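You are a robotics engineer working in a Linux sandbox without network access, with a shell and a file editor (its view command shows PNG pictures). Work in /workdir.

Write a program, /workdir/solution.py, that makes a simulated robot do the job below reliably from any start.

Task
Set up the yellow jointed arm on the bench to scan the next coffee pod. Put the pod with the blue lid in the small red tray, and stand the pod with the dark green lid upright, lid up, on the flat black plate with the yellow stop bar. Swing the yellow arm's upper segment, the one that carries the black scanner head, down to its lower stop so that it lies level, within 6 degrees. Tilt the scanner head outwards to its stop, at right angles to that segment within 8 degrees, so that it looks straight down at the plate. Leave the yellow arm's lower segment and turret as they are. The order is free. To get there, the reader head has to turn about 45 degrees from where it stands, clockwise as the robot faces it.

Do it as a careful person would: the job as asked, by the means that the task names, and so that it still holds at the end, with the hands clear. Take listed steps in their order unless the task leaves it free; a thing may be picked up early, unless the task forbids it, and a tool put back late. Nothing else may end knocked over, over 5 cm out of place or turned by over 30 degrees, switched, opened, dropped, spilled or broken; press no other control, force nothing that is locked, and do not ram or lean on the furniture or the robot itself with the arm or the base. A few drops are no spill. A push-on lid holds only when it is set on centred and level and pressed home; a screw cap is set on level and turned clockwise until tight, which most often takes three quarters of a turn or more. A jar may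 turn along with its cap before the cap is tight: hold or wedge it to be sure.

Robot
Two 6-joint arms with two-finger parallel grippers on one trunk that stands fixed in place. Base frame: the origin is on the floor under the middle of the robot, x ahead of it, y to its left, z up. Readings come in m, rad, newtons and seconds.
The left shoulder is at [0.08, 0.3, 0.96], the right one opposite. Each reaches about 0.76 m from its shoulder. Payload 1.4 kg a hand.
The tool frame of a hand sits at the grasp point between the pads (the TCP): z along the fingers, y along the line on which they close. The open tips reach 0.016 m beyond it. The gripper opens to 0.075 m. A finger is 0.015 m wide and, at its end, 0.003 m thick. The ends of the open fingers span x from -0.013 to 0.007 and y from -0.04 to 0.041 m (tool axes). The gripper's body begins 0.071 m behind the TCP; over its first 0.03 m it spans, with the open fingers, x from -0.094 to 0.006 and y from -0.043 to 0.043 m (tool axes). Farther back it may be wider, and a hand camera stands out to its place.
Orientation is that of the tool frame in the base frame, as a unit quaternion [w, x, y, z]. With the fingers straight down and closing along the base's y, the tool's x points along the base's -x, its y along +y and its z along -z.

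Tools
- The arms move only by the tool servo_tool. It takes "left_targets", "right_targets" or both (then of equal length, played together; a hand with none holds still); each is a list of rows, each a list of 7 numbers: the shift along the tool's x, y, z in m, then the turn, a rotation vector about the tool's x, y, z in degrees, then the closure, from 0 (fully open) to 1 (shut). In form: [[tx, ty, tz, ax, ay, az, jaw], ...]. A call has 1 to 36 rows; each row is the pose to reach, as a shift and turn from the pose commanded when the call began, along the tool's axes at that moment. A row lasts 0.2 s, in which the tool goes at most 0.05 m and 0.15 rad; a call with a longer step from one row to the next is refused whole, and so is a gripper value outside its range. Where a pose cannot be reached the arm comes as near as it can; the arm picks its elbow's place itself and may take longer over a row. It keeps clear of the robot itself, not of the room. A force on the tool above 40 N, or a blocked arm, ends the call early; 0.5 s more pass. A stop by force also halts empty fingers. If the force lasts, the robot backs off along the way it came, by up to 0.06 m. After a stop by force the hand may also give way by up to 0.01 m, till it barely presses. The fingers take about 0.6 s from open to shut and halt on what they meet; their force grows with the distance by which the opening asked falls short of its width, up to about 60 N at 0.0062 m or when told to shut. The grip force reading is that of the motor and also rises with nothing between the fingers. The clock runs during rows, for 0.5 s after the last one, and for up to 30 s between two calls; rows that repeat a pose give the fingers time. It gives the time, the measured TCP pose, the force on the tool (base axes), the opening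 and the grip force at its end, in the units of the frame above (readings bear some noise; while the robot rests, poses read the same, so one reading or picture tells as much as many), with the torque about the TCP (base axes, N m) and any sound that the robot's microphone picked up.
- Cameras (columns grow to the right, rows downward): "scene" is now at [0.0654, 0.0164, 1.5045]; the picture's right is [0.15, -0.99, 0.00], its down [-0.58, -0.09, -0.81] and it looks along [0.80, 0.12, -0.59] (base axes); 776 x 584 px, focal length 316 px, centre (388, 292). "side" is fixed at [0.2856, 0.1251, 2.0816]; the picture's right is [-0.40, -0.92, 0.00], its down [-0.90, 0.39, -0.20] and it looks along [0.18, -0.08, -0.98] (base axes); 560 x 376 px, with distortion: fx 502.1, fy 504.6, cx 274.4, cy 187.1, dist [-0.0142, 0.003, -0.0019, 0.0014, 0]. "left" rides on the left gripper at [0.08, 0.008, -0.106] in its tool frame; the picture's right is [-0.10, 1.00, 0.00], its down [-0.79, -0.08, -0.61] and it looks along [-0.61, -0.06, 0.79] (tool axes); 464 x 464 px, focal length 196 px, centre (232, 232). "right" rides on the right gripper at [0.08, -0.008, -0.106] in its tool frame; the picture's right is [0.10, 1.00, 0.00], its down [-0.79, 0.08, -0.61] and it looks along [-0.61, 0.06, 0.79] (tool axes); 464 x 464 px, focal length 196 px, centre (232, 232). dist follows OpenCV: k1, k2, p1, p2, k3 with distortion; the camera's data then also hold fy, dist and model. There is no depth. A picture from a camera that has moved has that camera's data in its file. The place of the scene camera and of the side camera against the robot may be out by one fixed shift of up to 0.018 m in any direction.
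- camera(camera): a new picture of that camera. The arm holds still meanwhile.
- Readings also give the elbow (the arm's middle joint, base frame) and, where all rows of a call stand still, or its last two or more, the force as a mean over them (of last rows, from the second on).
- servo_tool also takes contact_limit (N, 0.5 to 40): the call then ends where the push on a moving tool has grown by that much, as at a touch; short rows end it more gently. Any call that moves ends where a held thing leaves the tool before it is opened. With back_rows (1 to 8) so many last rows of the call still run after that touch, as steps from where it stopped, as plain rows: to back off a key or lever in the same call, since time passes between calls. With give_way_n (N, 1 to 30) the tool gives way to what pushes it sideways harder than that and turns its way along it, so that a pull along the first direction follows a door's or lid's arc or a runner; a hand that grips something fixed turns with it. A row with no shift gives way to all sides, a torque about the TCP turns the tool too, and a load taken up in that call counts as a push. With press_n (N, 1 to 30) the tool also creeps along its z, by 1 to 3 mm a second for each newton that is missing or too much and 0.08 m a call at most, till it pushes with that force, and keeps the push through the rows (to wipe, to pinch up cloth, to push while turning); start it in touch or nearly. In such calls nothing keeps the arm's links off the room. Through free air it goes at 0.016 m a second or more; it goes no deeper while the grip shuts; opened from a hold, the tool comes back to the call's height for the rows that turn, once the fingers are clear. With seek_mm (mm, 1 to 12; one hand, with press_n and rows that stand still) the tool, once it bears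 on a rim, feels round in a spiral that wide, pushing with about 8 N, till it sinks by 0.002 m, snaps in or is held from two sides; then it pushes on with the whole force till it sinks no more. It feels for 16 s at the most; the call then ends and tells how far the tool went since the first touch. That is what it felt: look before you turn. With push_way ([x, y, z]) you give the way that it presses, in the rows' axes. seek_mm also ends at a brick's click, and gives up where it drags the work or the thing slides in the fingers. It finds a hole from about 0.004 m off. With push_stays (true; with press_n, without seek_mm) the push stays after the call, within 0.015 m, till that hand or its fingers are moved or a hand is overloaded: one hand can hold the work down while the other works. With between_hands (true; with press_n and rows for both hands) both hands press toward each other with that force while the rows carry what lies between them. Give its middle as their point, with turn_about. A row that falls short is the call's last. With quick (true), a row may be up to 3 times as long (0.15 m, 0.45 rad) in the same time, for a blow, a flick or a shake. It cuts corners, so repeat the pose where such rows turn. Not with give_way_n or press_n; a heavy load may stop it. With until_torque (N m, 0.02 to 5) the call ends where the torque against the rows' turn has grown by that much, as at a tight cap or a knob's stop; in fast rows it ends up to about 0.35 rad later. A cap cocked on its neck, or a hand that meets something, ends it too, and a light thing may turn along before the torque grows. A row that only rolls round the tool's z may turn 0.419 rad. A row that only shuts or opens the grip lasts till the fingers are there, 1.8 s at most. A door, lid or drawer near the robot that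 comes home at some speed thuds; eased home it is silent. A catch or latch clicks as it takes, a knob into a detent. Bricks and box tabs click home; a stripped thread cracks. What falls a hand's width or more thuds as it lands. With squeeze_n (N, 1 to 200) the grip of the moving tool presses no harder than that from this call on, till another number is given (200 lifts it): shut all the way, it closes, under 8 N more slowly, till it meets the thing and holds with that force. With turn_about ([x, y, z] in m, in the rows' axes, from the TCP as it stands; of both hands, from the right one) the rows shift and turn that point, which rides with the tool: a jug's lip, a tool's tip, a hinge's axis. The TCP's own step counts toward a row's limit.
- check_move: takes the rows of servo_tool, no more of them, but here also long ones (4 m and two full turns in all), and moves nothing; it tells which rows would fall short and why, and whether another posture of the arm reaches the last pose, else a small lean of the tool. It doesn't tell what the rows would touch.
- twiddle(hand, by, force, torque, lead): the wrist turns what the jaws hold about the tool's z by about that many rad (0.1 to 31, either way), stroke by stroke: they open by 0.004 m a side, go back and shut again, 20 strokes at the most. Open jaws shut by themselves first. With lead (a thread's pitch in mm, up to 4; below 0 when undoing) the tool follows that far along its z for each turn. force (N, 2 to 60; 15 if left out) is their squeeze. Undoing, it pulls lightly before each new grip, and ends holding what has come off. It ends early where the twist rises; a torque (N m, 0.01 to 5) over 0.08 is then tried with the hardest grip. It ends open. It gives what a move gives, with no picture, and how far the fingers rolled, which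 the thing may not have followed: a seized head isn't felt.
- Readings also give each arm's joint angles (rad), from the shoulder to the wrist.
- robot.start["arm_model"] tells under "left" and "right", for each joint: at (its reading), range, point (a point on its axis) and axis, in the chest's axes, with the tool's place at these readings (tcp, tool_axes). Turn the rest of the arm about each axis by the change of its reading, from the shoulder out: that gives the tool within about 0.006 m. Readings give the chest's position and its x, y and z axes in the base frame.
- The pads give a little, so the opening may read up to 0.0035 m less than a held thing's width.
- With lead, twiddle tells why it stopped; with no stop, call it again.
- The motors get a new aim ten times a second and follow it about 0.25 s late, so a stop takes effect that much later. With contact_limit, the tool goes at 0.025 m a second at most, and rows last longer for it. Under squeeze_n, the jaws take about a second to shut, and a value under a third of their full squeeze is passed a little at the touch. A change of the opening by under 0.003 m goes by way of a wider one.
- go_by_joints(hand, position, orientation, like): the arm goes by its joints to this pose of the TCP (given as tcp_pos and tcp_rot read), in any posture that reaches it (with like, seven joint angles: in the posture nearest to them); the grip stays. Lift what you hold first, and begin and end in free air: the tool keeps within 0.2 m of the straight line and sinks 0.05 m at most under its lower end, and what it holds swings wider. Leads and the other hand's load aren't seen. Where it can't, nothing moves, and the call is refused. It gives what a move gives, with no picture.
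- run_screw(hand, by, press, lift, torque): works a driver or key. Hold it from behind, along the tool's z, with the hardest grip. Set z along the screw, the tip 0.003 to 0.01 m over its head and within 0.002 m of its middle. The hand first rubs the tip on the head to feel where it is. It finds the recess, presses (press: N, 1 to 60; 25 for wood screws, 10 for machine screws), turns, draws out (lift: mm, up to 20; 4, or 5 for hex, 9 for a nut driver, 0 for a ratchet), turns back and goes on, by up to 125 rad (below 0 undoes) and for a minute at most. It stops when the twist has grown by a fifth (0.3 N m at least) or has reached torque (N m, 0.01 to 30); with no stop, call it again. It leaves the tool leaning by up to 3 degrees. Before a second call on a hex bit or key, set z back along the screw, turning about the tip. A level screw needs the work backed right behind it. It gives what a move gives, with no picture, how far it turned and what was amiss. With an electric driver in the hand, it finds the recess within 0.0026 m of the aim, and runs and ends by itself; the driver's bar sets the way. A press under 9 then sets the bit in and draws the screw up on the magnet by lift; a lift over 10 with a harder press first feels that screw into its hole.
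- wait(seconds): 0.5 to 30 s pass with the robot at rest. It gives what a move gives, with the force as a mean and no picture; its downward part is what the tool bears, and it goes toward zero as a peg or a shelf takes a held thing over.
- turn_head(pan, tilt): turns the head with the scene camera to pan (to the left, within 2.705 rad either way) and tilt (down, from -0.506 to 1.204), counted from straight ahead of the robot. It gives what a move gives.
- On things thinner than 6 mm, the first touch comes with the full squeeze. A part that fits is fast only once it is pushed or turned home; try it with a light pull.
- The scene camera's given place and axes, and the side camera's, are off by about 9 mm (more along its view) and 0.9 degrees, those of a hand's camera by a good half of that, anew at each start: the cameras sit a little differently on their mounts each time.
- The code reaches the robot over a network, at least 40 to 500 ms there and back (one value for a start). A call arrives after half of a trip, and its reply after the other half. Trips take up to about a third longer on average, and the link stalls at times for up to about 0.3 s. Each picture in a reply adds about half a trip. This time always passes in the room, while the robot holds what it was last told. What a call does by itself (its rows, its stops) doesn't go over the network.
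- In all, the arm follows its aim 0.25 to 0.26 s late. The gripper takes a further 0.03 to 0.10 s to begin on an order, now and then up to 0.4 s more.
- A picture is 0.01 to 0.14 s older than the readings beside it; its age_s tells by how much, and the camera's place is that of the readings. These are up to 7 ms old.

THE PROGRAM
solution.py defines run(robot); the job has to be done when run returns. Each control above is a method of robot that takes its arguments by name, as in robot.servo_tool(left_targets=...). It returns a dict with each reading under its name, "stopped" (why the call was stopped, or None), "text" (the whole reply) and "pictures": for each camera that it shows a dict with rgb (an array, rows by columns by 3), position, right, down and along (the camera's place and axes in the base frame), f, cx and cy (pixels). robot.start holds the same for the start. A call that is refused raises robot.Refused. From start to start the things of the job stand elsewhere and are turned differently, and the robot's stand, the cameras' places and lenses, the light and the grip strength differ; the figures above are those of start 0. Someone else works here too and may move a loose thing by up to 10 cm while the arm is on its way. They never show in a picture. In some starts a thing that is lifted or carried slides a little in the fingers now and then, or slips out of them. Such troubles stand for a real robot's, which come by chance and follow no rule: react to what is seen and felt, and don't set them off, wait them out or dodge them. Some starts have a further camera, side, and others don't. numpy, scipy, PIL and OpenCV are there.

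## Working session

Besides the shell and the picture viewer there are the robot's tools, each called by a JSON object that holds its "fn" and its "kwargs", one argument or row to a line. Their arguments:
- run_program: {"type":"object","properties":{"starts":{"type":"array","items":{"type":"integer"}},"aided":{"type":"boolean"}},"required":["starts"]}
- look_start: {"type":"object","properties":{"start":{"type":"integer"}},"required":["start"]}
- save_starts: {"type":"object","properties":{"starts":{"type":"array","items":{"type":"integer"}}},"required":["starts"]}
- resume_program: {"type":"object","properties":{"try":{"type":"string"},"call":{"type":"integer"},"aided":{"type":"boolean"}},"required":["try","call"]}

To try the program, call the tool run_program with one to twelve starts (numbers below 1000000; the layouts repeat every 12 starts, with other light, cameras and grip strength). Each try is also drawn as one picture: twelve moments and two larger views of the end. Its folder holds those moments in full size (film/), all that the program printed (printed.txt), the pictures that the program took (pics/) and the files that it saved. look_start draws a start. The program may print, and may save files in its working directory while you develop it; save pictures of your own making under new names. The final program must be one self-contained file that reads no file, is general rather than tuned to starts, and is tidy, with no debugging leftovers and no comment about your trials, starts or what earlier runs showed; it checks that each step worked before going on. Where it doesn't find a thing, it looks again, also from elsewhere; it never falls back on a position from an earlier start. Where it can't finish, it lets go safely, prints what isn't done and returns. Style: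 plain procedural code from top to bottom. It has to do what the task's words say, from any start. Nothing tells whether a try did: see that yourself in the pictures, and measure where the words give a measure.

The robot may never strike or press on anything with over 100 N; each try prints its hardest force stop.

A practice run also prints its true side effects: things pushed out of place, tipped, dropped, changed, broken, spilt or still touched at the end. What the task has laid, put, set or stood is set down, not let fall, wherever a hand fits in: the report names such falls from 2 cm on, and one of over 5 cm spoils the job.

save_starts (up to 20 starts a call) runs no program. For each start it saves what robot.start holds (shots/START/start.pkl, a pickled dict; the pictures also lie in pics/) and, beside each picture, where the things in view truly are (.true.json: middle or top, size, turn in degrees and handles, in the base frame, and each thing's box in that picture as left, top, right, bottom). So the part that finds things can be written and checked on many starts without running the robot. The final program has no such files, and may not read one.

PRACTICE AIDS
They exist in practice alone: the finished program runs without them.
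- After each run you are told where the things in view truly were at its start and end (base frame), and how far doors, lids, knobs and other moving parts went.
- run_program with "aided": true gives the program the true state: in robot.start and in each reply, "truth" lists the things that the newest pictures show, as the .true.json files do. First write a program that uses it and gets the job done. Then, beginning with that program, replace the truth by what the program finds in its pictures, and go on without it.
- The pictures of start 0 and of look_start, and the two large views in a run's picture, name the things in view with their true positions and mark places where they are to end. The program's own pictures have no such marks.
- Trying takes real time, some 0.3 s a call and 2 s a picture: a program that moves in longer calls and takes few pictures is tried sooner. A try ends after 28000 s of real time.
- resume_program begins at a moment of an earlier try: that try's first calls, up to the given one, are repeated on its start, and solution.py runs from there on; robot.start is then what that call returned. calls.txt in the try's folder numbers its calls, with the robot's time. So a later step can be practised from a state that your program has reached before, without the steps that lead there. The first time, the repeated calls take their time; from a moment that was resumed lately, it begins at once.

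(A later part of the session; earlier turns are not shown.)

```bash
cd /workdir; cat > tools_list.py <<'E'
import json,pickle,numpy as np,glob,os
for s in range(20):
    d=pickle.load(open(f'shots/{s}/start.pkl','rb'))
    th={}
    for f in glob.glob(f'shots/{s}/pics/*.true.json'):
        for t in json.load(open(f))['things']:
            th[t['name']+('_top' if 'top' in t else '')]=t
    print('==',s,list(d['pictures']),d['head pan, tilt'] if 'head pan, tilt' in d else None,d['left_tcp_pos'],d['right_tcp_pos'],d['chest position'], d['pictures']['scene']['f'],d['pictures']['left']['f'])
    if s<13:
      for n,t in sorted(th.items()):
        if 'flap' in n or 'leak test b' in n or 'catch' in n: continue
        print('   ',n,{k:v for k,v in t.items() if k not in('name','box','moves')})
E
python3 tools_list.py
```

```text
== 0 ['scene', 'right', 'left', 'side'] [0.147, 0.625] [0.3966, 0.3008, 0.8939] [0.3072, -0.3008, 0.8844] [-0.0001, -0.0001, 0.96] 316.0 196.5
    check scale {'centre': [0.522, 0.655, 0.809], 'size': [0.18, 0.25, 0.018], 'yaw': 90.0, 'tilt': 0, 'foot_top_z': [0.8, 0.818]}
    coffee pod {'centre': [0.456, -0.037, 0.822], 'size': [0.05, 0.05, 0.045], 'yaw': 96.0, 'tilt': 0, 'foot_top_z': [0.8, 0.845]}
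    leak tester lid {'centre': [0.495, 0.45, 0.896], 'handles': [[0.513, 0.45, 0.937]], 'axis': [0.0, -1.0, 0.0], 'pivot': [0.44, 0.45, 0.89], 'now': -0.0, 'shut_open': [0.0, 105.0]}
    reader head {'centre': [0.509, 0.124, 1.282], 'handles': [[0.51, 0.119, 1.263]], 'axis': [-1.0, 0.0, 0.0], 'pivot': [0.51, 0.132, 1.311], 'now': 45.0, 'shut_open': [0.0, 45.0]}
    reading nest_top {'top': [0.512, 0.165, 0.803], 'size': [0.128, 0.18], 'yaw': 90.0}
    reject tray {'centre': [0.613, 0.3, 0.827], 'size': [0.11, 0.17, 0.05], 'yaw': -68.0, 'tilt': 1, 'foot_top_z': [0.8, 0.853]}
    reject tray_top {'top': [0.613, 0.3, 0.805], 'size': [0.098, 0.158], 'yaw': -68.0}
    rejected decaf pod {'centre': [0.518, 0.14, 0.825], 'size': [0.05, 0.05, 0.045], 'yaw': 120.0, 'tilt': 0, 'foot_top_z': [0.803, 0.848]}
    shipping case {'centre': [0.63, -0.478, 0.886], 'size': [0.23, 0.344, 0.172], 'yaw': 90.0, 'tilt': 0, 'foot_top_z': [0.8, 0.972]}
    yellow arm lower segment {'centre': [0.51, -0.108, 1.053], 'handles': [[0.51, -0.107, 1.058]], 'axis': [-1.0, 0.0, 0.0], 'pivot': [0.51, -0.13, 0.93], 'now': -0.0, 'shut_open': [0.0, -20.0]}
    yellow arm turret {'centre': [0.503, -0.13, 0.912], 'axis': [0.0, 0.0, 1.0], 'pivot': [0.51, -0.13, 0.865], 'now': -0.0, 'shut_open': [0.0, -70.0]}
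    yellow arm upper segment {'centre': [0.506, -0.02, 1.224], 'handles': [[0.51, 0.062, 1.271]], 'axis': [1.0, 0.0, 0.0], 'pivot': [0.51, -0.085, 1.186], 'now': 30.0, 'shut_open': [0.0, 60.0]}
== 1 ['scene', 'right', 'left', 'side'] [-0.042, 0.681] [0.3979, 0.2981, 0.8848] [0.3035, -0.2979, 0.8844] [-0.0001, 0.0001, 0.96] 299.9 196.5
    coffee pod {'centre': [0.444, 0.045, 0.822], 'size': [0.05, 0.05, 0.045], 'yaw': 124.0, 'tilt': 0, 'foot_top_z': [0.8, 0.845]}
    leak tester lid {'centre': [0.495, 0.45, 0.896], 'handles': [[0.513, 0.45, 0.937]], 'axis': [0.0, -1.0, 0.0], 'pivot': [0.44, 0.45, 0.89], 'now': -0.0, 'shut_open': [0.0, 105.0]}
    read button {'centre': [0.601, -0.17, 0.84], 'handles': [[0.601, -0.17, 0.847]], 'axis': [0.0, 0.0, -1.0], 'now': -0.0, 'shut_open': [0.0, 0.004]}
    reader head {'centre': [0.509, 0.124, 1.282], 'handles': [[0.51, 0.119, 1.263]], 'axis': [-1.0, 0.0, 0.0], 'pivot': [0.51, 0.132, 1.311], 'now': 45.0, 'shut_open': [0.0, 45.0]}
    reading nest_top {'top': [0.512, 0.165, 0.803], 'size': [0.128, 0.18], 'yaw': 90.0}
    reject tray {'centre': [0.52, 0.3, 0.825], 'size': [0.11, 0.17, 0.05], 'yaw': 90.0, 'tilt': 0, 'foot_top_z': [0.8, 0.85]}
    reject tray_top {'top': [0.52, 0.3, 0.803], 'size': [0.098, 0.158], 'yaw': 90.0}
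    rejected decaf pod {'centre': [0.568, 0.148, 0.825], 'size': [0.05, 0.05, 0.045], 'yaw': -77.0, 'tilt': 0, 'foot_top_z': [0.803, 0.848]}
    shipping case {'centre': [0.63, -0.478, 0.886], 'size': [0.23, 0.344, 0.172], 'yaw': 90.0, 'tilt': 0, 'foot_top_z': [0.8, 0.972]}
    yellow arm lower segment {'centre': [0.51, -0.108, 1.053], 'handles': [[0.51, -0.107, 1.058]], 'axis': [-1.0, 0.0, 0.0], 'pivot': [0.51, -0.13, 0.93], 'now': -0.0, 'shut_open': [0.0, -20.0]}
    yellow arm turret {'centre': [0.503, -0.13, 0.912], 'axis': [0.0, 0.0, 1.0], 'pivot': [0.51, -0.13, 0.865], 'now': -0.0, 'shut_open': [0.0, -70.0]}
    yellow arm upper segment {'centre': [0.506, -0.02, 1.224], 'handles': [[0.51, 0.062, 1.271]], 'axis': [1.0, 0.0, 0.0], 'pivot': [0.51, -0.085, 1.186], 'now': 30.0, 'shut_open': [0.0, 60.0]}
== 2 ['scene', 'right', 'left', 'side'] [-0.241, 0.644] [0.3965, 0.2982, 0.8867] [0.3984, -0.302, 0.8856] [0.0, 0.0002, 0.9601] 328.3 196.5
    check scale {'centre': [0.572, 0.555, 0.809], 'size': [0.18, 0.25, 0.018], 'yaw': 90.0, 'tilt': 0, 'foot_top_z': [0.8, 0.818]}
    coffee pod {'centre': [0.635, -0.102, 0.822], 'size': [0.05, 0.05, 0.045], 'yaw': 97.0, 'tilt': 0, 'foot_top_z': [0.8, 0.845]}
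    leak tester lid {'centre': [0.545, 0.35, 0.896], 'handles': [[0.563, 0.35, 0.937]], 'axis': [0.0, -1.0, 0.0], 'pivot': [0.49, 0.35, 0.89], 'now': -0.0, 'shut_open': [0.0, 105.0]}
    read button {'centre': [0.651, -0.27, 0.84], 'handles': [[0.651, -0.27, 0.847]], 'axis': [0.0, 0.0, -1.0], 'now': -0.0, 'shut_open': [0.0, 0.004]}
    reader head {'centre': [0.559, 0.024, 1.282], 'handles': [[0.56, 0.019, 1.263]], 'axis': [-1.0, 0.0, 0.0], 'pivot': [0.56, 0.032, 1.311], 'now': 45.0, 'shut_open': [0.0, 45.0]}
    reading nest_top {'top': [0.562, 0.065, 0.803], 'size': [0.128, 0.18], 'yaw': 90.0}
    reject tray {'centre': [0.57, 0.2, 0.825], 'size': [0.11, 0.17, 0.05], 'yaw': 90.0, 'tilt': 0, 'foot_top_z': [0.8, 0.85]}
    reject tray_top {'top': [0.57, 0.2, 0.803], 'size': [0.098, 0.158], 'yaw': 90.0}
    rejected decaf pod {'centre': [0.585, 0.094, 0.825], 'size': [0.05, 0.05, 0.045], 'yaw': 37.0, 'tilt': 0, 'foot_top_z': [0.803, 0.848]}
    yellow arm lower segment {'centre': [0.56, -0.208, 1.053], 'handles': [[0.56, -0.207, 1.058]], 'axis': [-1.0, 0.0, 0.0], 'pivot': [0.56, -0.23, 0.93], 'now': -0.0, 'shut_open': [0.0, -20.0]}
    yellow arm turret {'centre': [0.553, -0.23, 0.912], 'axis': [0.0, 0.0, 1.0], 'pivot': [0.56, -0.23, 0.865], 'now': 0.0, 'shut_open': [0.0, -70.0]}
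    yellow arm upper segment {'centre': [0.556, -0.12, 1.224], 'handles': [[0.56, -0.038, 1.271]], 'axis': [1.0, 0.0, 0.0], 'pivot': [0.56, -0.185, 1.186], 'now': 30.0, 'shut_open': [0.0, 60.0]}
== 3 ['scene', 'right', 'left', 'side'] [0.002, 0.653] [0.3993, 0.298, 0.886] [0.3986, -0.3016, 0.8852] [0.0001, -0.0001, 0.9601] 398.8 196.5
    check scale {'centre': [0.572, 0.555, 0.809], 'size': [0.18, 0.25, 0.018], 'yaw': 90.0, 'tilt': 0, 'foot_top_z': [0.8, 0.818]}
    coffee pod {'centre': [0.488, -0.104, 0.822], 'size': [0.05, 0.05, 0.045], 'yaw': -77.0, 'tilt': 0, 'foot_top_z': [0.8, 0.845]}
    leak tester lid {'centre': [0.545, 0.35, 0.896], 'handles': [[0.563, 0.35, 0.937]], 'axis': [0.0, -1.0, 0.0], 'pivot': [0.49, 0.35, 0.89], 'now': -0.0, 'shut_open': [0.0, 105.0]}
    reader head {'centre': [0.559, 0.024, 1.282], 'handles': [[0.56, 0.019, 1.263]], 'axis': [-1.0, 0.0, 0.0], 'pivot': [0.56, 0.032, 1.311], 'now': 45.0, 'shut_open': [0.0, 45.0]}
    reading nest_top {'top': [0.562, 0.065, 0.803], 'size': [0.128, 0.18], 'yaw': 90.0}
    reject tray {'centre': [0.539, 0.198, 0.825], 'size': [0.11, 0.17, 0.05], 'yaw': -94.0, 'tilt': 0, 'foot_top_z': [0.8, 0.85]}
    reject tray_top {'top': [0.539, 0.198, 0.803], 'size': [0.098, 0.158], 'yaw': -94.0}
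    rejected decaf pod {'centre': [0.509, 0.046, 0.825], 'size': [0.05, 0.05, 0.045], 'yaw': 70.0, 'tilt': 0, 'foot_top_z': [0.803, 0.848]}
    shipping case {'centre': [0.68, -0.578, 0.886], 'size': [0.23, 0.344, 0.172], 'yaw': 90.0, 'tilt': 0, 'foot_top_z': [0.8, 0.972]}
    yellow arm lower segment {'centre': [0.56, -0.208, 1.053], 'handles': [[0.56, -0.207, 1.058]], 'axis': [-1.0, 0.0, 0.0], 'pivot': [0.56, -0.23, 0.93], 'now': -0.0, 'shut_open': [0.0, -20.0]}
    yellow arm turret {'centre': [0.553, -0.23, 0.912], 'axis': [0.0, 0.0, 1.0], 'pivot': [0.56, -0.23, 0.865], 'now': -0.0, 'shut_open': [0.0, -70.0]}
    yellow arm upper segment {'centre': [0.556, -0.12, 1.224], 'handles': [[0.56, -0.038, 1.271]], 'axis': [1.0, 0.0, 0.0], 'pivot': [0.56, -0.185, 1.186], 'now': 30.0, 'shut_open': [0.0, 60.0]}
== 4 ['scene', 'right', 'left', 'side'] [0.134, 0.658] [0.3995, 0.2976, 0.8853] [0.3987, -0.2987, 0.8844] [-0.0001, -0.0001, 0.9599] 338.7 196.5
    check scale {'centre': [0.522, 0.605, 0.809], 'size': [0.18, 0.25, 0.018], 'yaw': 90.0, 'tilt': 0, 'foot_top_z': [0.8, 0.818]}
    coffee pod {'centre': [0.516, -0.077, 0.822], 'size': [0.05, 0.05, 0.045], 'yaw': 59.0, 'tilt': 0, 'foot_top_z': [0.8, 0.845]}
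    leak tester lid {'centre': [0.495, 0.4, 0.896], 'handles': [[0.513, 0.4, 0.937]], 'axis': [0.0, -1.0, 0.0], 'pivot': [0.44, 0.4, 0.89], 'now': -0.0, 'shut_open': [0.0, 105.0]}
    read button {'centre': [0.601, -0.22, 0.84], 'handles': [[0.601, -0.22, 0.847]], 'axis': [0.0, 0.0, -1.0], 'now': -0.0, 'shut_open': [0.0, 0.004]}
    reader head {'centre': [0.509, 0.074, 1.282], 'handles': [[0.51, 0.069, 1.263]], 'axis': [-1.0, 0.0, 0.0], 'pivot': [0.51, 0.082, 1.311], 'now': 45.0, 'shut_open': [0.0, 45.0]}
    reading nest_top {'top': [0.512, 0.115, 0.803], 'size': [0.128, 0.18], 'yaw': 90.0}
    reject tray {'centre': [0.619, 0.266, 0.827], 'size': [0.11, 0.17, 0.05], 'yaw': 93.0, 'tilt': 2, 'foot_top_z': [0.8, 0.853]}
    reject tray_top {'top': [0.619, 0.267, 0.805], 'size': [0.098, 0.158], 'yaw': 93.0}
    rejected decaf pod {'centre': [0.483, 0.126, 0.825], 'size': [0.05, 0.05, 0.045], 'yaw': 174.0, 'tilt': 0, 'foot_top_z': [0.803, 0.848]}
    shipping case {'centre': [0.63, -0.528, 0.886], 'size': [0.23, 0.344, 0.172], 'yaw': 90.0, 'tilt': 0, 'foot_top_z': [0.8, 0.972]}
    yellow arm lower segment {'centre': [0.51, -0.158, 1.053], 'handles': [[0.51, -0.157, 1.058]], 'axis': [-1.0, 0.0, 0.0], 'pivot': [0.51, -0.18, 0.93], 'now': -0.0, 'shut_open': [0.0, -20.0]}
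    yellow arm turret {'centre': [0.503, -0.18, 0.912], 'axis': [0.0, 0.0, 1.0], 'pivot': [0.51, -0.18, 0.865], 'now': -0.0, 'shut_open': [0.0, -70.0]}
    yellow arm upper segment {'centre': [0.506, -0.07, 1.224], 'handles': [[0.51, 0.012, 1.271]], 'axis': [1.0, 0.0, 0.0], 'pivot': [0.51, -0.135, 1.186], 'now': 30.0, 'shut_open': [0.0, 60.0]}
== 5 ['scene', 'right', 'left', 'side'] [-0.164, 0.773] [0.3975, 0.2981, 0.8857] [0.3982, -0.3014, 0.885] [0.0, 0.0001, 0.96] 300.1 196.5
    check scale {'centre': [0.572, 0.555, 0.809], 'size': [0.18, 0.25, 0.018], 'yaw': 90.0, 'tilt': 0, 'foot_top_z': [0.8, 0.818]}
    coffee pod {'centre': [0.623, -0.067, 0.822], 'size': [0.05, 0.05, 0.045], 'yaw': 155.0, 'tilt': 0, 'foot_top_z': [0.8, 0.845]}
    leak tester lid {'centre': [0.545, 0.35, 0.896], 'handles': [[0.563, 0.35, 0.937]], 'axis': [0.0, -1.0, 0.0], 'pivot': [0.49, 0.35, 0.89], 'now': -0.0, 'shut_open': [0.0, 105.0]}
    read button {'centre': [0.651, -0.27, 0.84], 'handles': [[0.651, -0.27, 0.847]], 'axis': [0.0, 0.0, -1.0], 'now': -0.0, 'shut_open': [0.0, 0.004]}
    reader head {'centre': [0.559, 0.024, 1.282], 'handles': [[0.56, 0.019, 1.263]], 'axis': [-1.0, 0.0, 0.0], 'pivot': [0.56, 0.032, 1.311], 'now': 45.0, 'shut_open': [0.0, 45.0]}
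    reading nest_top {'top': [0.562, 0.065, 0.803], 'size': [0.128, 0.18], 'yaw': 90.0}
    reject tray {'centre': [0.618, 0.189, 0.827], 'size': [0.11, 0.17, 0.05], 'yaw': 110.0, 'tilt': 1, 'foot_top_z': [0.8, 0.854]}
    reject tray_top {'top': [0.618, 0.189, 0.805], 'size': [0.098, 0.158], 'yaw': 110.0}
    rejected decaf pod {'centre': [0.544, 0.049, 0.825], 'size': [0.05, 0.05, 0.045], 'yaw': -34.0, 'tilt': 0, 'foot_top_z': [0.803, 0.848]}
    yellow arm lower segment {'centre': [0.56, -0.208, 1.053], 'handles': [[0.56, -0.207, 1.058]], 'axis': [-1.0, 0.0, 0.0], 'pivot': [0.56, -0.23, 0.93], 'now': -0.0, 'shut_open': [0.0, -20.0]}
    yellow arm turret {'centre': [0.553, -0.23, 0.912], 'axis': [0.0, 0.0, 1.0], 'pivot': [0.56, -0.23, 0.865], 'now': -0.0, 'shut_open': [0.0, -70.0]}
    yellow arm upper segment {'centre': [0.556, -0.12, 1.224], 'handles': [[0.56, -0.038, 1.271]], 'axis': [1.0, 0.0, 0.0], 'pivot': [0.56, -0.185, 1.186], 'now': 30.0, 'shut_open': [0.0, 60.0]}
== 6 ['scene', 'right', 'left', 'side'] [-0.091, 0.731] [0.3979, 0.2981, 0.8855] [0.3933, -0.298, 0.8844] [0.0, -0.0001, 0.9599] 362.2 196.5
    coffee pod {'centre': [0.525, -0.072, 0.822], 'size': [0.05, 0.05, 0.045], 'yaw': -50.0, 'tilt': 0, 'foot_top_z': [0.8, 0.845]}
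    leak tester lid {'centre': [0.495, 0.4, 0.896], 'handles': [[0.513, 0.4, 0.937]], 'axis': [0.0, -1.0, 0.0], 'pivot': [0.44, 0.4, 0.89], 'now': -0.0, 'shut_open': [0.0, 105.0]}
    read button {'centre': [0.601, -0.22, 0.84], 'handles': [[0.601, -0.22, 0.847]], 'axis': [0.0, 0.0, -1.0], 'now': -0.0, 'shut_open': [0.0, 0.004]}
    reader head {'centre': [0.509, 0.074, 1.282], 'handles': [[0.51, 0.069, 1.263]], 'axis': [-1.0, 0.0, 0.0], 'pivot': [0.51, 0.082, 1.311], 'now': 45.0, 'shut_open': [0.0, 45.0]}
    reading nest_top {'top': [0.512, 0.115, 0.803], 'size': [0.128, 0.18], 'yaw': 90.0}
    reject tray {'centre': [0.52, 0.25, 0.825], 'size': [0.11, 0.17, 0.05], 'yaw': 90.0, 'tilt': 0, 'foot_top_z': [0.8, 0.85]}
    reject tray_top {'top': [0.52, 0.25, 0.803], 'size': [0.098, 0.158], 'yaw': 90.0}
    rejected decaf pod {'centre': [0.476, 0.144, 0.825], 'size': [0.05, 0.05, 0.045], 'yaw': -93.0, 'tilt': 0, 'foot_top_z': [0.803, 0.848]}
    shipping case {'centre': [0.63, -0.528, 0.886], 'size': [0.23, 0.344, 0.172], 'yaw': 90.0, 'tilt': 0, 'foot_top_z': [0.8, 0.972]}
    yellow arm lower segment {'centre': [0.51, -0.158, 1.053], 'handles': [[0.51, -0.157, 1.058]], 'axis': [-1.0, 0.0, 0.0], 'pivot': [0.51, -0.18, 0.93], 'now': -0.0, 'shut_open': [0.0, -20.0]}
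    yellow arm turret {'centre': [0.503, -0.18, 0.912], 'axis': [0.0, 0.0, 1.0], 'pivot': [0.51, -0.18, 0.865], 'now': -0.0, 'shut_open': [0.0, -70.0]}
    yellow arm upper segment {'centre': [0.506, -0.07, 1.224], 'handles': [[0.51, 0.012, 1.271]], 'axis': [1.0, 0.0, 0.0], 'pivot': [0.51, -0.135, 1.186], 'now': 30.0, 'shut_open': [0.0, 60.0]}
== 7 ['scene', 'right', 'left', 'side'] [-0.286, 0.702] [0.3965, 0.298, 0.8849] [0.3972, -0.2984, 0.8842] [-0.0001, -0.0, 0.96] 379.2 196.5
    check scale {'centre': [0.622, 0.505, 0.809], 'size': [0.18, 0.25, 0.018], 'yaw': 90.0, 'tilt': 0, 'foot_top_z': [0.8, 0.818]}
    check scale tare button {'centre': [0.722, 0.563, 0.819], 'handles': [[0.722, 0.563, 0.821]], 'axis': [0.0, 0.0, -1.0], 'now': -0.0, 'shut_open': [0.0, 0.002]}
    coffee pod {'centre': [0.624, -0.09, 0.822], 'size': [0.05, 0.05, 0.045], 'yaw': -83.0, 'tilt': 0, 'foot_top_z': [0.8, 0.845]}
    leak tester lid {'centre': [0.595, 0.3, 0.896], 'handles': [[0.613, 0.3, 0.937]], 'axis': [0.0, -1.0, 0.0], 'pivot': [0.54, 0.3, 0.89], 'now': -0.0, 'shut_open': [0.0, 105.0]}
    reader head {'centre': [0.609, -0.026, 1.282], 'handles': [[0.61, -0.031, 1.263]], 'axis': [-1.0, 0.0, 0.0], 'pivot': [0.61, -0.018, 1.311], 'now': 45.0, 'shut_open': [0.0, 45.0]}
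    reading nest_top {'top': [0.612, 0.015, 0.803], 'size': [0.128, 0.18], 'yaw': 90.0}
    reject tray {'centre': [0.608, 0.126, 0.827], 'size': [0.11, 0.17, 0.05], 'yaw': -92.0, 'tilt': 2, 'foot_top_z': [0.8, 0.853]}
    reject tray_top {'top': [0.608, 0.125, 0.805], 'size': [0.098, 0.158], 'yaw': -92.0}
    rejected decaf pod {'centre': [0.538, 0.025, 0.825], 'size': [0.05, 0.05, 0.045], 'yaw': 4.0, 'tilt': 0, 'foot_top_z': [0.803, 0.848]}
    yellow arm lower segment {'centre': [0.61, -0.258, 1.053], 'handles': [[0.61, -0.257, 1.058]], 'axis': [-1.0, 0.0, 0.0], 'pivot': [0.61, -0.28, 0.93], 'now': -0.0, 'shut_open': [0.0, -20.0]}
    yellow arm turret {'centre': [0.603, -0.28, 0.912], 'axis': [0.0, 0.0, 1.0], 'pivot': [0.61, -0.28, 0.865], 'now': -0.0, 'shut_open': [0.0, -70.0]}
    yellow arm upper segment {'centre': [0.606, -0.17, 1.224], 'handles': [[0.61, -0.088, 1.271]], 'axis': [1.0, 0.0, 0.0], 'pivot': [0.61, -0.235, 1.186], 'now': 30.0, 'shut_open': [0.0, 60.0]}
== 8 ['scene', 'right', 'left', 'side'] [-0.119, 0.642] [0.3976, 0.2986, 0.8859] [0.3941, -0.3, 0.885] [-0.0001, 0.0001, 0.9601] 328.3 196.5
    check scale {'centre': [0.572, 0.555, 0.809], 'size': [0.18, 0.25, 0.018], 'yaw': 90.0, 'tilt': 0, 'foot_top_z': [0.8, 0.818]}
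    coffee pod {'centre': [0.507, -0.057, 0.822], 'size': [0.05, 0.05, 0.045], 'yaw': 111.0, 'tilt': 0, 'foot_top_z': [0.8, 0.845]}
    leak tester lid {'centre': [0.545, 0.35, 0.896], 'handles': [[0.563, 0.35, 0.937]], 'axis': [0.0, -1.0, 0.0], 'pivot': [0.49, 0.35, 0.89], 'now': -0.0, 'shut_open': [0.0, 105.0]}
    read button {'centre': [0.651, -0.27, 0.84], 'handles': [[0.651, -0.27, 0.847]], 'axis': [0.0, 0.0, -1.0], 'now': -0.0, 'shut_open': [0.0, 0.004]}
    reader head {'centre': [0.559, 0.024, 1.282], 'handles': [[0.56, 0.019, 1.263]], 'axis': [-1.0, 0.0, 0.0], 'pivot': [0.56, 0.032, 1.311], 'now': 45.0, 'shut_open': [0.0, 45.0]}
    reading nest_top {'top': [0.562, 0.065, 0.803], 'size': [0.128, 0.18], 'yaw': 90.0}
    reject tray {'centre': [0.603, 0.191, 0.827], 'size': [0.11, 0.17, 0.05], 'yaw': 97.0, 'tilt': 1, 'foot_top_z': [0.8, 0.853]}
    reject tray_top {'top': [0.603, 0.19, 0.805], 'size': [0.098, 0.158], 'yaw': 97.0}
    rejected decaf pod {'centre': [0.55, 0.036, 0.825], 'size': [0.05, 0.05, 0.045], 'yaw': 76.0, 'tilt': 0, 'foot_top_z': [0.803, 0.848]}
    yellow arm lower segment {'centre': [0.56, -0.208, 1.053], 'handles': [[0.56, -0.207, 1.058]], 'axis': [-1.0, 0.0, 0.0], 'pivot': [0.56, -0.23, 0.93], 'now': -0.0, 'shut_open': [0.0, -20.0]}
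    yellow arm turret {'centre': [0.553, -0.23, 0.912], 'axis': [0.0, 0.0, 1.0], 'pivot': [0.56, -0.23, 0.865], 'now': -0.0, 'shut_open': [0.0, -70.0]}
    yellow arm upper segment {'centre': [0.556, -0.12, 1.224], 'handles': [[0.56, -0.038, 1.271]], 'axis': [1.0, 0.0, 0.0], 'pivot': [0.56, -0.185, 1.186], 'now': 30.0, 'shut_open': [0.0, 60.0]}
== 9 ['scene', 'right', 'left', 'side'] [0.061, 0.785] [0.3972, 0.2975, 0.8851] [0.3072, -0.2988, 0.8844] [0.0, -0.0001, 0.96] 297.1 196.5
    coffee pod {'centre': [0.516, 0.012, 0.822], 'size': [0.05, 0.05, 0.045], 'yaw': 37.0, 'tilt': 0, 'foot_top_z': [0.8, 0.845]}
    leak tester lid {'centre': [0.495, 0.45, 0.896], 'handles': [[0.513, 0.45, 0.937]], 'axis': [0.0, -1.0, 0.0], 'pivot': [0.44, 0.45, 0.89], 'now': -0.0, 'shut_open': [0.0, 105.0]}
    read button {'centre': [0.601, -0.17, 0.84], 'handles': [[0.601, -0.17, 0.847]], 'axis': [0.0, 0.0, -1.0], 'now': -0.0, 'shut_open': [0.0, 0.004]}
    reader head {'centre': [0.509, 0.124, 1.282], 'handles': [[0.51, 0.119, 1.263]], 'axis': [-1.0, 0.0, 0.0], 'pivot': [0.51, 0.132, 1.311], 'now': 45.0, 'shut_open': [0.0, 45.0]}
    reading nest_top {'top': [0.512, 0.165, 0.803], 'size': [0.128, 0.18], 'yaw': 90.0}
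    reject tray {'centre': [0.52, 0.3, 0.825], 'size': [0.11, 0.17, 0.05], 'yaw': 90.0, 'tilt': 0, 'foot_top_z': [0.8, 0.85]}
    reject tray_top {'top': [0.52, 0.3, 0.803], 'size': [0.098, 0.158], 'yaw': 90.0}
    rejected decaf pod {'centre': [0.52, 0.175, 0.825], 'size': [0.05, 0.05, 0.045], 'yaw': -92.0, 'tilt': 0, 'foot_top_z': [0.803, 0.848]}
    shipping case {'centre': [0.63, -0.478, 0.886], 'size': [0.23, 0.344, 0.172], 'yaw': 90.0, 'tilt': 0, 'foot_top_z': [0.8, 0.972]}
    yellow arm lower segment {'centre': [0.51, -0.108, 1.053], 'handles': [[0.51, -0.107, 1.058]], 'axis': [-1.0, 0.0, 0.0], 'pivot': [0.51, -0.13, 0.93], 'now': -0.0, 'shut_open': [0.0, -20.0]}
    yellow arm turret {'centre': [0.503, -0.13, 0.912], 'axis': [0.0, 0.0, 1.0], 'pivot': [0.51, -0.13, 0.865], 'now': -0.0, 'shut_open': [0.0, -70.0]}
    yellow arm upper segment {'centre': [0.506, -0.02, 1.224], 'handles': [[0.51, 0.062, 1.271]], 'axis': [1.0, 0.0, 0.0], 'pivot': [0.51, -0.085, 1.186], 'now': 30.0, 'shut_open': [0.0, 60.0]}
== 10 ['scene', 'right', 'left', 'side'] [-0.01, 0.691] [0.3966, 0.2974, 0.8847] [0.3965, -0.2983, 0.8842] [0.0001, 0.0, 0.96] 370.8 196.5
    check scale {'centre': [0.572, 0.605, 0.809], 'size': [0.18, 0.25, 0.018], 'yaw': 90.0, 'tilt': 0, 'foot_top_z': [0.8, 0.818]}
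    coffee pod {'centre': [0.595, -0.081, 0.822], 'size': [0.05, 0.05, 0.045], 'yaw': -66.0, 'tilt': 0, 'foot_top_z': [0.8, 0.845]}
    leak tester lid {'centre': [0.545, 0.4, 0.896], 'handles': [[0.563, 0.4, 0.937]], 'axis': [0.0, -1.0, 0.0], 'pivot': [0.49, 0.4, 0.89], 'now': -0.0, 'shut_open': [0.0, 105.0]}
    read button {'centre': [0.651, -0.22, 0.84], 'handles': [[0.651, -0.22, 0.847]], 'axis': [0.0, 0.0, -1.0], 'now': -0.0, 'shut_open': [0.0, 0.004]}
    reader head {'centre': [0.559, 0.074, 1.282], 'handles': [[0.56, 0.069, 1.263]], 'axis': [-1.0, 0.0, 0.0], 'pivot': [0.56, 0.082, 1.311], 'now': 45.0, 'shut_open': [0.0, 45.0]}
    reading nest_top {'top': [0.562, 0.115, 0.803], 'size': [0.128, 0.18], 'yaw': 90.0}
    reject tray {'centre': [0.57, 0.25, 0.825], 'size': [0.11, 0.17, 0.05], 'yaw': 90.0, 'tilt': 0, 'foot_top_z': [0.8, 0.85]}
    reject tray_top {'top': [0.57, 0.25, 0.803], 'size': [0.098, 0.158], 'yaw': 90.0}
    rejected decaf pod {'centre': [0.584, 0.142, 0.825], 'size': [0.05, 0.05, 0.045], 'yaw': 144.0, 'tilt': 0, 'foot_top_z': [0.803, 0.848]}
    yellow arm lower segment {'centre': [0.56, -0.158, 1.053], 'handles': [[0.56, -0.157, 1.058]], 'axis': [-1.0, 0.0, 0.0], 'pivot': [0.56, -0.18, 0.93], 'now': -0.0, 'shut_open': [0.0, -20.0]}
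    yellow arm turret {'centre': [0.553, -0.18, 0.912], 'axis': [0.0, 0.0, 1.0], 'pivot': [0.56, -0.18, 0.865], 'now': -0.0, 'shut_open': [0.0, -70.0]}
    yellow arm upper segment {'centre': [0.556, -0.07, 1.224], 'handles': [[0.56, 0.012, 1.271]], 'axis': [1.0, 0.0, 0.0], 'pivot': [0.56, -0.135, 1.186], 'now': 30.0, 'shut_open': [0.0, 60.0]}
== 11 ['scene', 'right', 'left', 'side'] [-0.103, 0.838] [0.3994, 0.3003, 0.8855] [0.3068, -0.2988, 0.8844] [0.0, 0.0, 0.96] 298.0 196.5
    coffee pod {'centre': [0.533, 0.054, 0.822], 'size': [0.05, 0.05, 0.045], 'yaw': 37.0, 'tilt': 0, 'foot_top_z': [0.8, 0.845]}
    leak tester lid {'centre': [0.445, 0.45, 0.896], 'handles': [[0.463, 0.45, 0.937]], 'axis': [0.0, -1.0, 0.0], 'pivot': [0.39, 0.45, 0.89], 'now': -0.0, 'shut_open': [0.0, 105.0]}
    read button {'centre': [0.551, -0.17, 0.84], 'handles': [[0.551, -0.17, 0.847]], 'axis': [0.0, 0.0, -1.0], 'now': -0.0, 'shut_open': [0.0, 0.004]}
    reader head {'centre': [0.459, 0.124, 1.282], 'handles': [[0.46, 0.119, 1.263]], 'axis': [-1.0, 0.0, 0.0], 'pivot': [0.46, 0.132, 1.311], 'now': 45.0, 'shut_open': [0.0, 45.0]}
    reading nest_top {'top': [0.462, 0.165, 0.803], 'size': [0.128, 0.18], 'yaw': 90.0}
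    reject tray {'centre': [0.496, 0.283, 0.827], 'size': [0.11, 0.17, 0.05], 'yaw': 92.0, 'tilt': 2, 'foot_top_z': [0.8, 0.853]}
    reject tray_top {'top': [0.496, 0.282, 0.805], 'size': [0.098, 0.158], 'yaw': 92.0}
    rejected decaf pod {'centre': [0.475, 0.143, 0.825], 'size': [0.05, 0.05, 0.045], 'yaw': -42.0, 'tilt': 0, 'foot_top_z': [0.803, 0.848]}
    shipping case {'centre': [0.58, -0.478, 0.886], 'size': [0.23, 0.344, 0.172], 'yaw': 90.0, 'tilt': 0, 'foot_top_z': [0.8, 0.972]}
    yellow arm lower segment {'centre': [0.46, -0.108, 1.053], 'handles': [[0.46, -0.107, 1.058]], 'axis': [-1.0, 0.0, 0.0], 'pivot': [0.46, -0.13, 0.93], 'now': -0.0, 'shut_open': [0.0, -20.0]}
    yellow arm turret {'centre': [0.453, -0.13, 0.912], 'axis': [0.0, 0.0, 1.0], 'pivot': [0.46, -0.13, 0.865], 'now': -0.0, 'shut_open': [0.0, -70.0]}
    yellow arm upper segment {'centre': [0.456, -0.02, 1.224], 'handles': [[0.46, 0.062, 1.271]], 'axis': [1.0, 0.0, 0.0], 'pivot': [0.46, -0.085, 1.186], 'now': 30.0, 'shut_open': [0.0, 60.0]}
== 12 ['scene', 'right', 'left', 'side'] [0.155, 0.757] [0.3964, 0.3008, 0.8938] [0.3072, -0.3007, 0.8845] [0.0001, 0.0001, 0.9599] 373.7 196.5
    check scale {'centre': [0.522, 0.655, 0.809], 'size': [0.18, 0.25, 0.018], 'yaw': 90.0, 'tilt': 0, 'foot_top_z': [0.8, 0.818]}
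    coffee pod {'centre': [0.456, -0.037, 0.822], 'size': [0.05, 0.05, 0.045], 'yaw': 96.0, 'tilt': 0, 'foot_top_z': [0.8, 0.845]}
    leak tester lid {'centre': [0.495, 0.45, 0.896], 'handles': [[0.513, 0.45, 0.937]], 'axis': [0.0, -1.0, 0.0], 'pivot': [0.44, 0.45, 0.89], 'now': -0.0, 'shut_open': [0.0, 105.0]}
    read button {'centre': [0.601, -0.17, 0.84], 'handles': [[0.601, -0.17, 0.847]], 'axis': [0.0, 0.0, -1.0], 'now': -0.0, 'shut_open': [0.0, 0.004]}
    reader head {'centre': [0.509, 0.124, 1.282], 'handles': [[0.51, 0.119, 1.263]], 'axis': [-1.0, 0.0, 0.0], 'pivot': [0.51, 0.132, 1.311], 'now': 45.0, 'shut_open': [0.0, 45.0]}
    reading nest_top {'top': [0.512, 0.165, 0.803], 'size': [0.128, 0.18], 'yaw': 90.0}
    reject tray {'centre': [0.613, 0.3, 0.827], 'size': [0.11, 0.17, 0.05], 'yaw': -68.0, 'tilt': 1, 'foot_top_z': [0.8, 0.853]}
    reject tray_top {'top': [0.613, 0.3, 0.805], 'size': [0.098, 0.158], 'yaw': -68.0}
    rejected decaf pod {'centre': [0.518, 0.14, 0.825], 'size': [0.05, 0.05, 0.045], 'yaw': 120.0, 'tilt': 0, 'foot_top_z': [0.803, 0.848]}
    shipping case {'centre': [0.63, -0.478, 0.886], 'size': [0.23, 0.344, 0.172], 'yaw': 90.0, 'tilt': 0, 'foot_top_z': [0.8, 0.972]}
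    yellow arm lower segment {'centre': [0.51, -0.108, 1.053], 'handles': [[0.51, -0.107, 1.058]], 'axis': [-1.0, 0.0, 0.0], 'pivot': [0.51, -0.13, 0.93], 'now': -0.0, 'shut_open': [0.0, -20.0]}
    yellow arm turret {'centre': [0.503, -0.13, 0.912], 'axis': [0.0, 0.0, 1.0], 'pivot': [0.51, -0.13, 0.865], 'now': -0.0, 'shut_open': [0.0, -70.0]}
    yellow arm upper segment {'centre': [0.506, -0.02, 1.224], 'handles': [[0.51, 0.062, 1.271]], 'axis': [1.0, 0.0, 0.0], 'pivot': [0.51, -0.085, 1.186], 'now': 30.0, 'shut_open': [0.0, 60.0]}
== 13 ['scene', 'right', 'left', 'side'] [0.047, 0.733] [0.3979, 0.2981, 0.8847] [0.3034, -0.2982, 0.8843] [0.0001, -0.0001, 0.96] 346.6 196.5
== 14 ['scene', 'right', 'left', 'side'] [-0.066, 0.693] [0.3964, 0.2981, 0.8867] [0.3983, -0.3018, 0.8857] [-0.0001, 0.0, 0.9601] 397.8 196.5
== 15 ['scene', 'right', 'left', 'side'] [-0.058, 0.738] [0.3992, 0.2978, 0.8859] [0.3986, -0.3018, 0.8853] [-0.0002, -0.0001, 0.9601] 334.3 196.5
== 16 ['scene', 'right', 'left', 'side'] [0.021, 0.681] [0.3997, 0.2979, 0.8854] [0.3986, -0.2989, 0.8843] [0.0001, -0.0001, 0.96] 360.9 196.5
== 17 ['scene', 'right', 'left', 'side'] [0.051, 0.628] [0.3973, 0.2978, 0.8858] [0.3984, -0.3014, 0.8852] [0.0, -0.0001, 0.9599] 390.9 196.5
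== 18 ['scene', 'right', 'left', 'side'] [-0.166, 0.654] [0.3978, 0.298, 0.8855] [0.3936, -0.2978, 0.8842] [0.0, -0.0, 0.9598] 354.3 196.5
== 19 ['scene', 'right', 'left', 'side'] [-0.218, 0.726] [0.3965, 0.2979, 0.8848] [0.3973, -0.2983, 0.8839] [-0.0001, 0.0001, 0.9599] 334.4 196.5
```

```bash
cd /workdir; cat > mont.py <<'E'
import sys,cv2,numpy as np
def mont(files,out,cols=3,scale=1.0,crop=None):
    ims=[]
    for f in files:
        im=cv2.imread(f) if isinstance(f,str) else f
        if crop: im=im[crop[1]:crop[3],crop[0]:crop[2]]
        im=cv2.resize(im,None,fx=scale,fy=scale,interpolation=cv2.INTER_CUBIC if scale>1 else cv2.INTER_AREA)
        ims.append(im)
    h=max(i.shape[0] for i in ims);w=max(i.shape[1] for i in ims)
    rows=(len(ims)+cols-1)//cols
    M=np.zeros((rows*h,cols*w,3),np.uint8)
    for k,i in enumerate(ims):
        M[k//cols*h:k//cols*h+i.shape[0],k%cols*w:k%cols*w+i.shape[1]]=i
    cv2.imwrite(out,M)
if __name__=='__main__':
    mont(sys.argv[4:],sys.argv[1],int(sys.argv[2]),float(sys.argv[3]))
E
mkdir -p v; python3 mont.py v/a.png 2 1 shots/{1,2,3,4}/pics/000_scene.png; python3 -c "
from mont import *
mont(['shots/3/pics/000_scene.png'],'v/b.png',1,3,(240,120,660,520))"
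```

```text
(no output)
```

View /workdir/v/a.png

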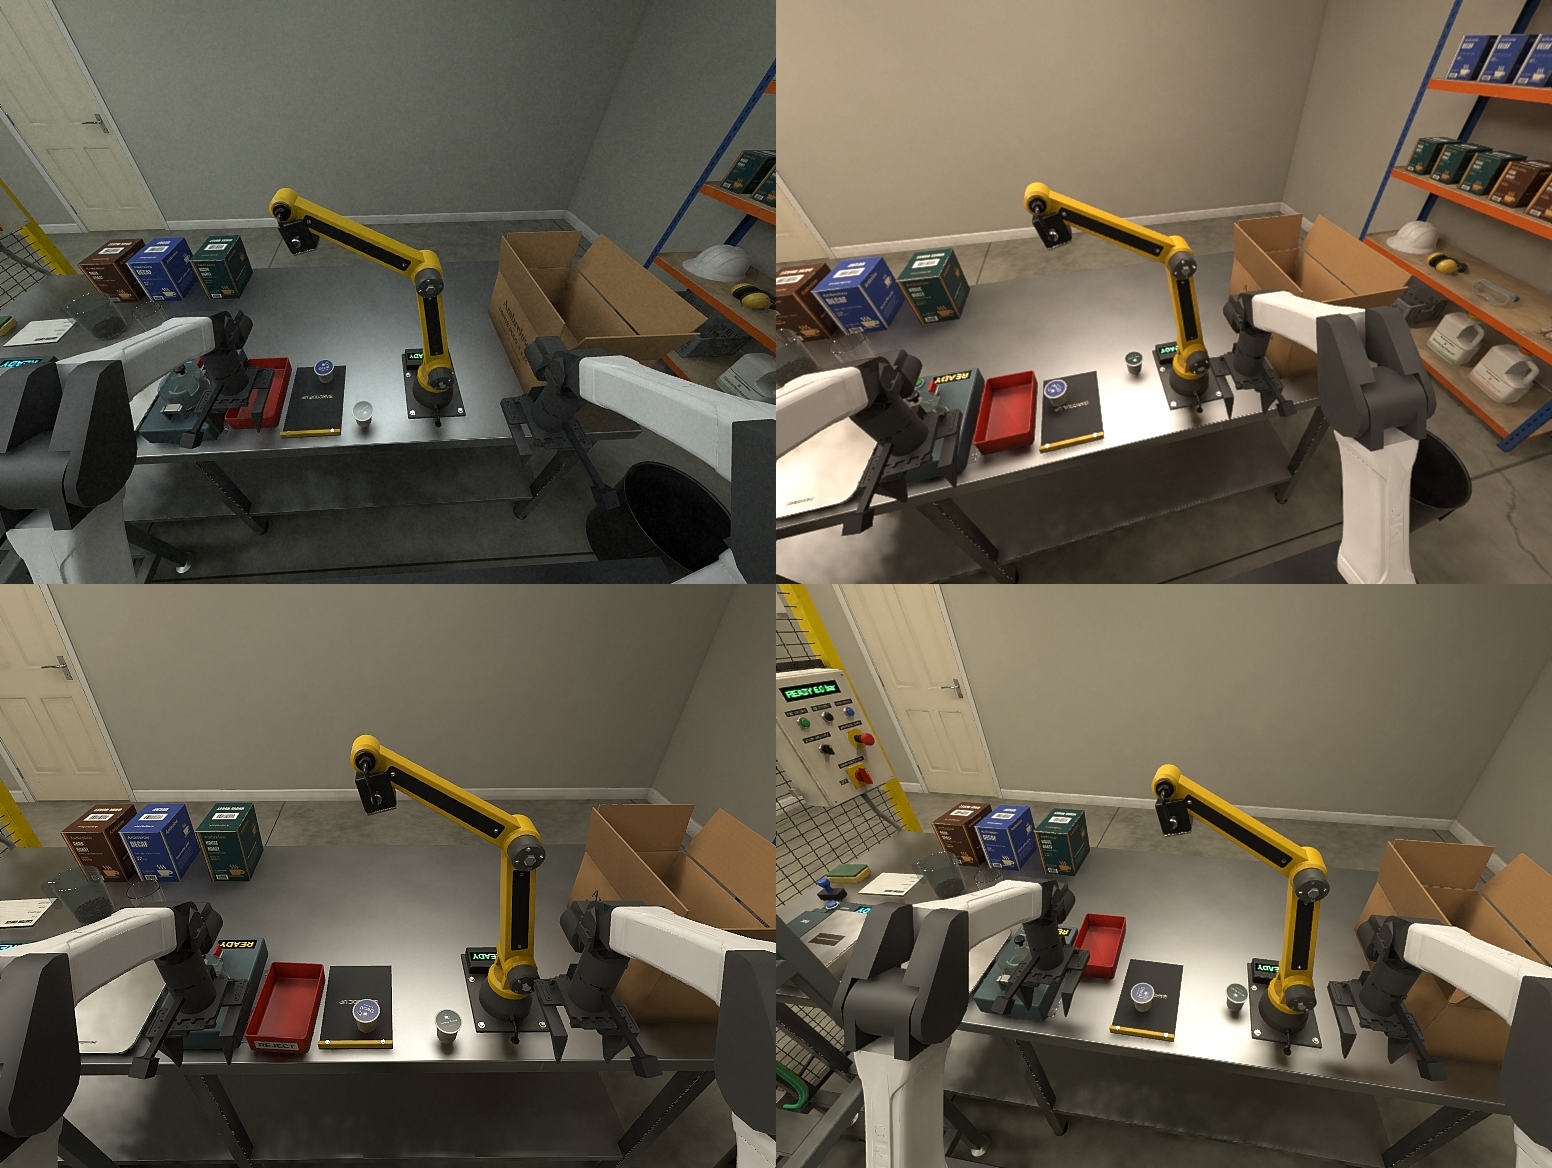

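View /workdir/v/b.png

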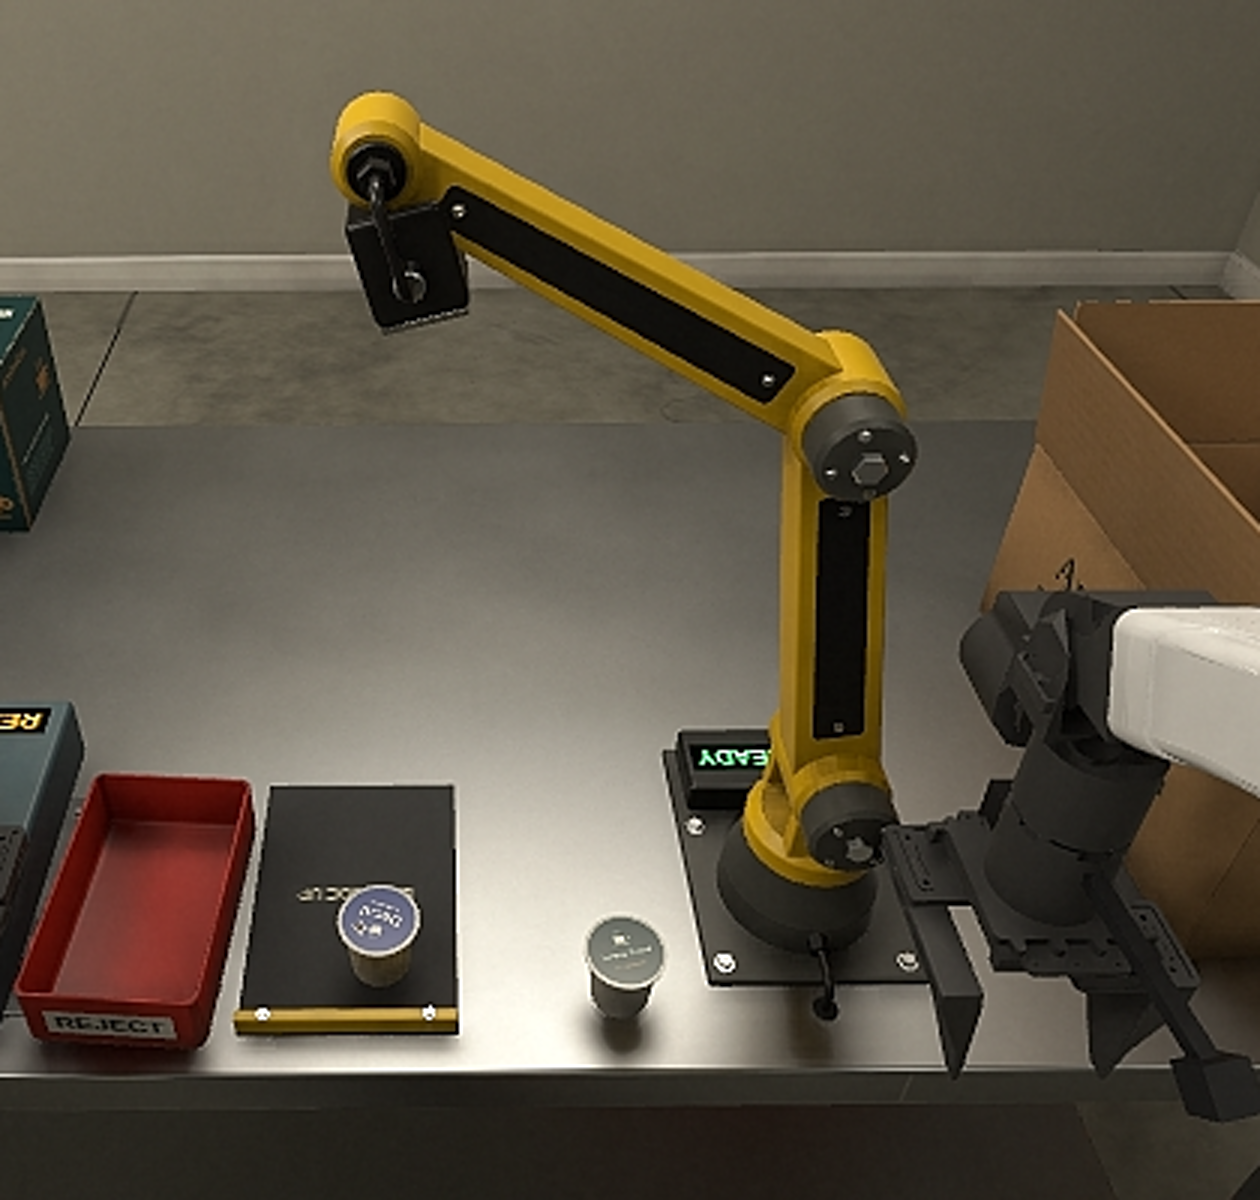

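```bash
cd /workdir; python3 -c "
from mont import *
mont([f'shots/{s}/pics/000_scene.png' for s in (0,5,6,7,8,9,10,11,12)],'v/a.png',3,1.1,(130,110,630,520))
mont([f'shots/{s}/pics/000_side.png' for s in (0,1,2,3,4,5)],'v/b.png',3,1)
"
```

```text
(no output)
```

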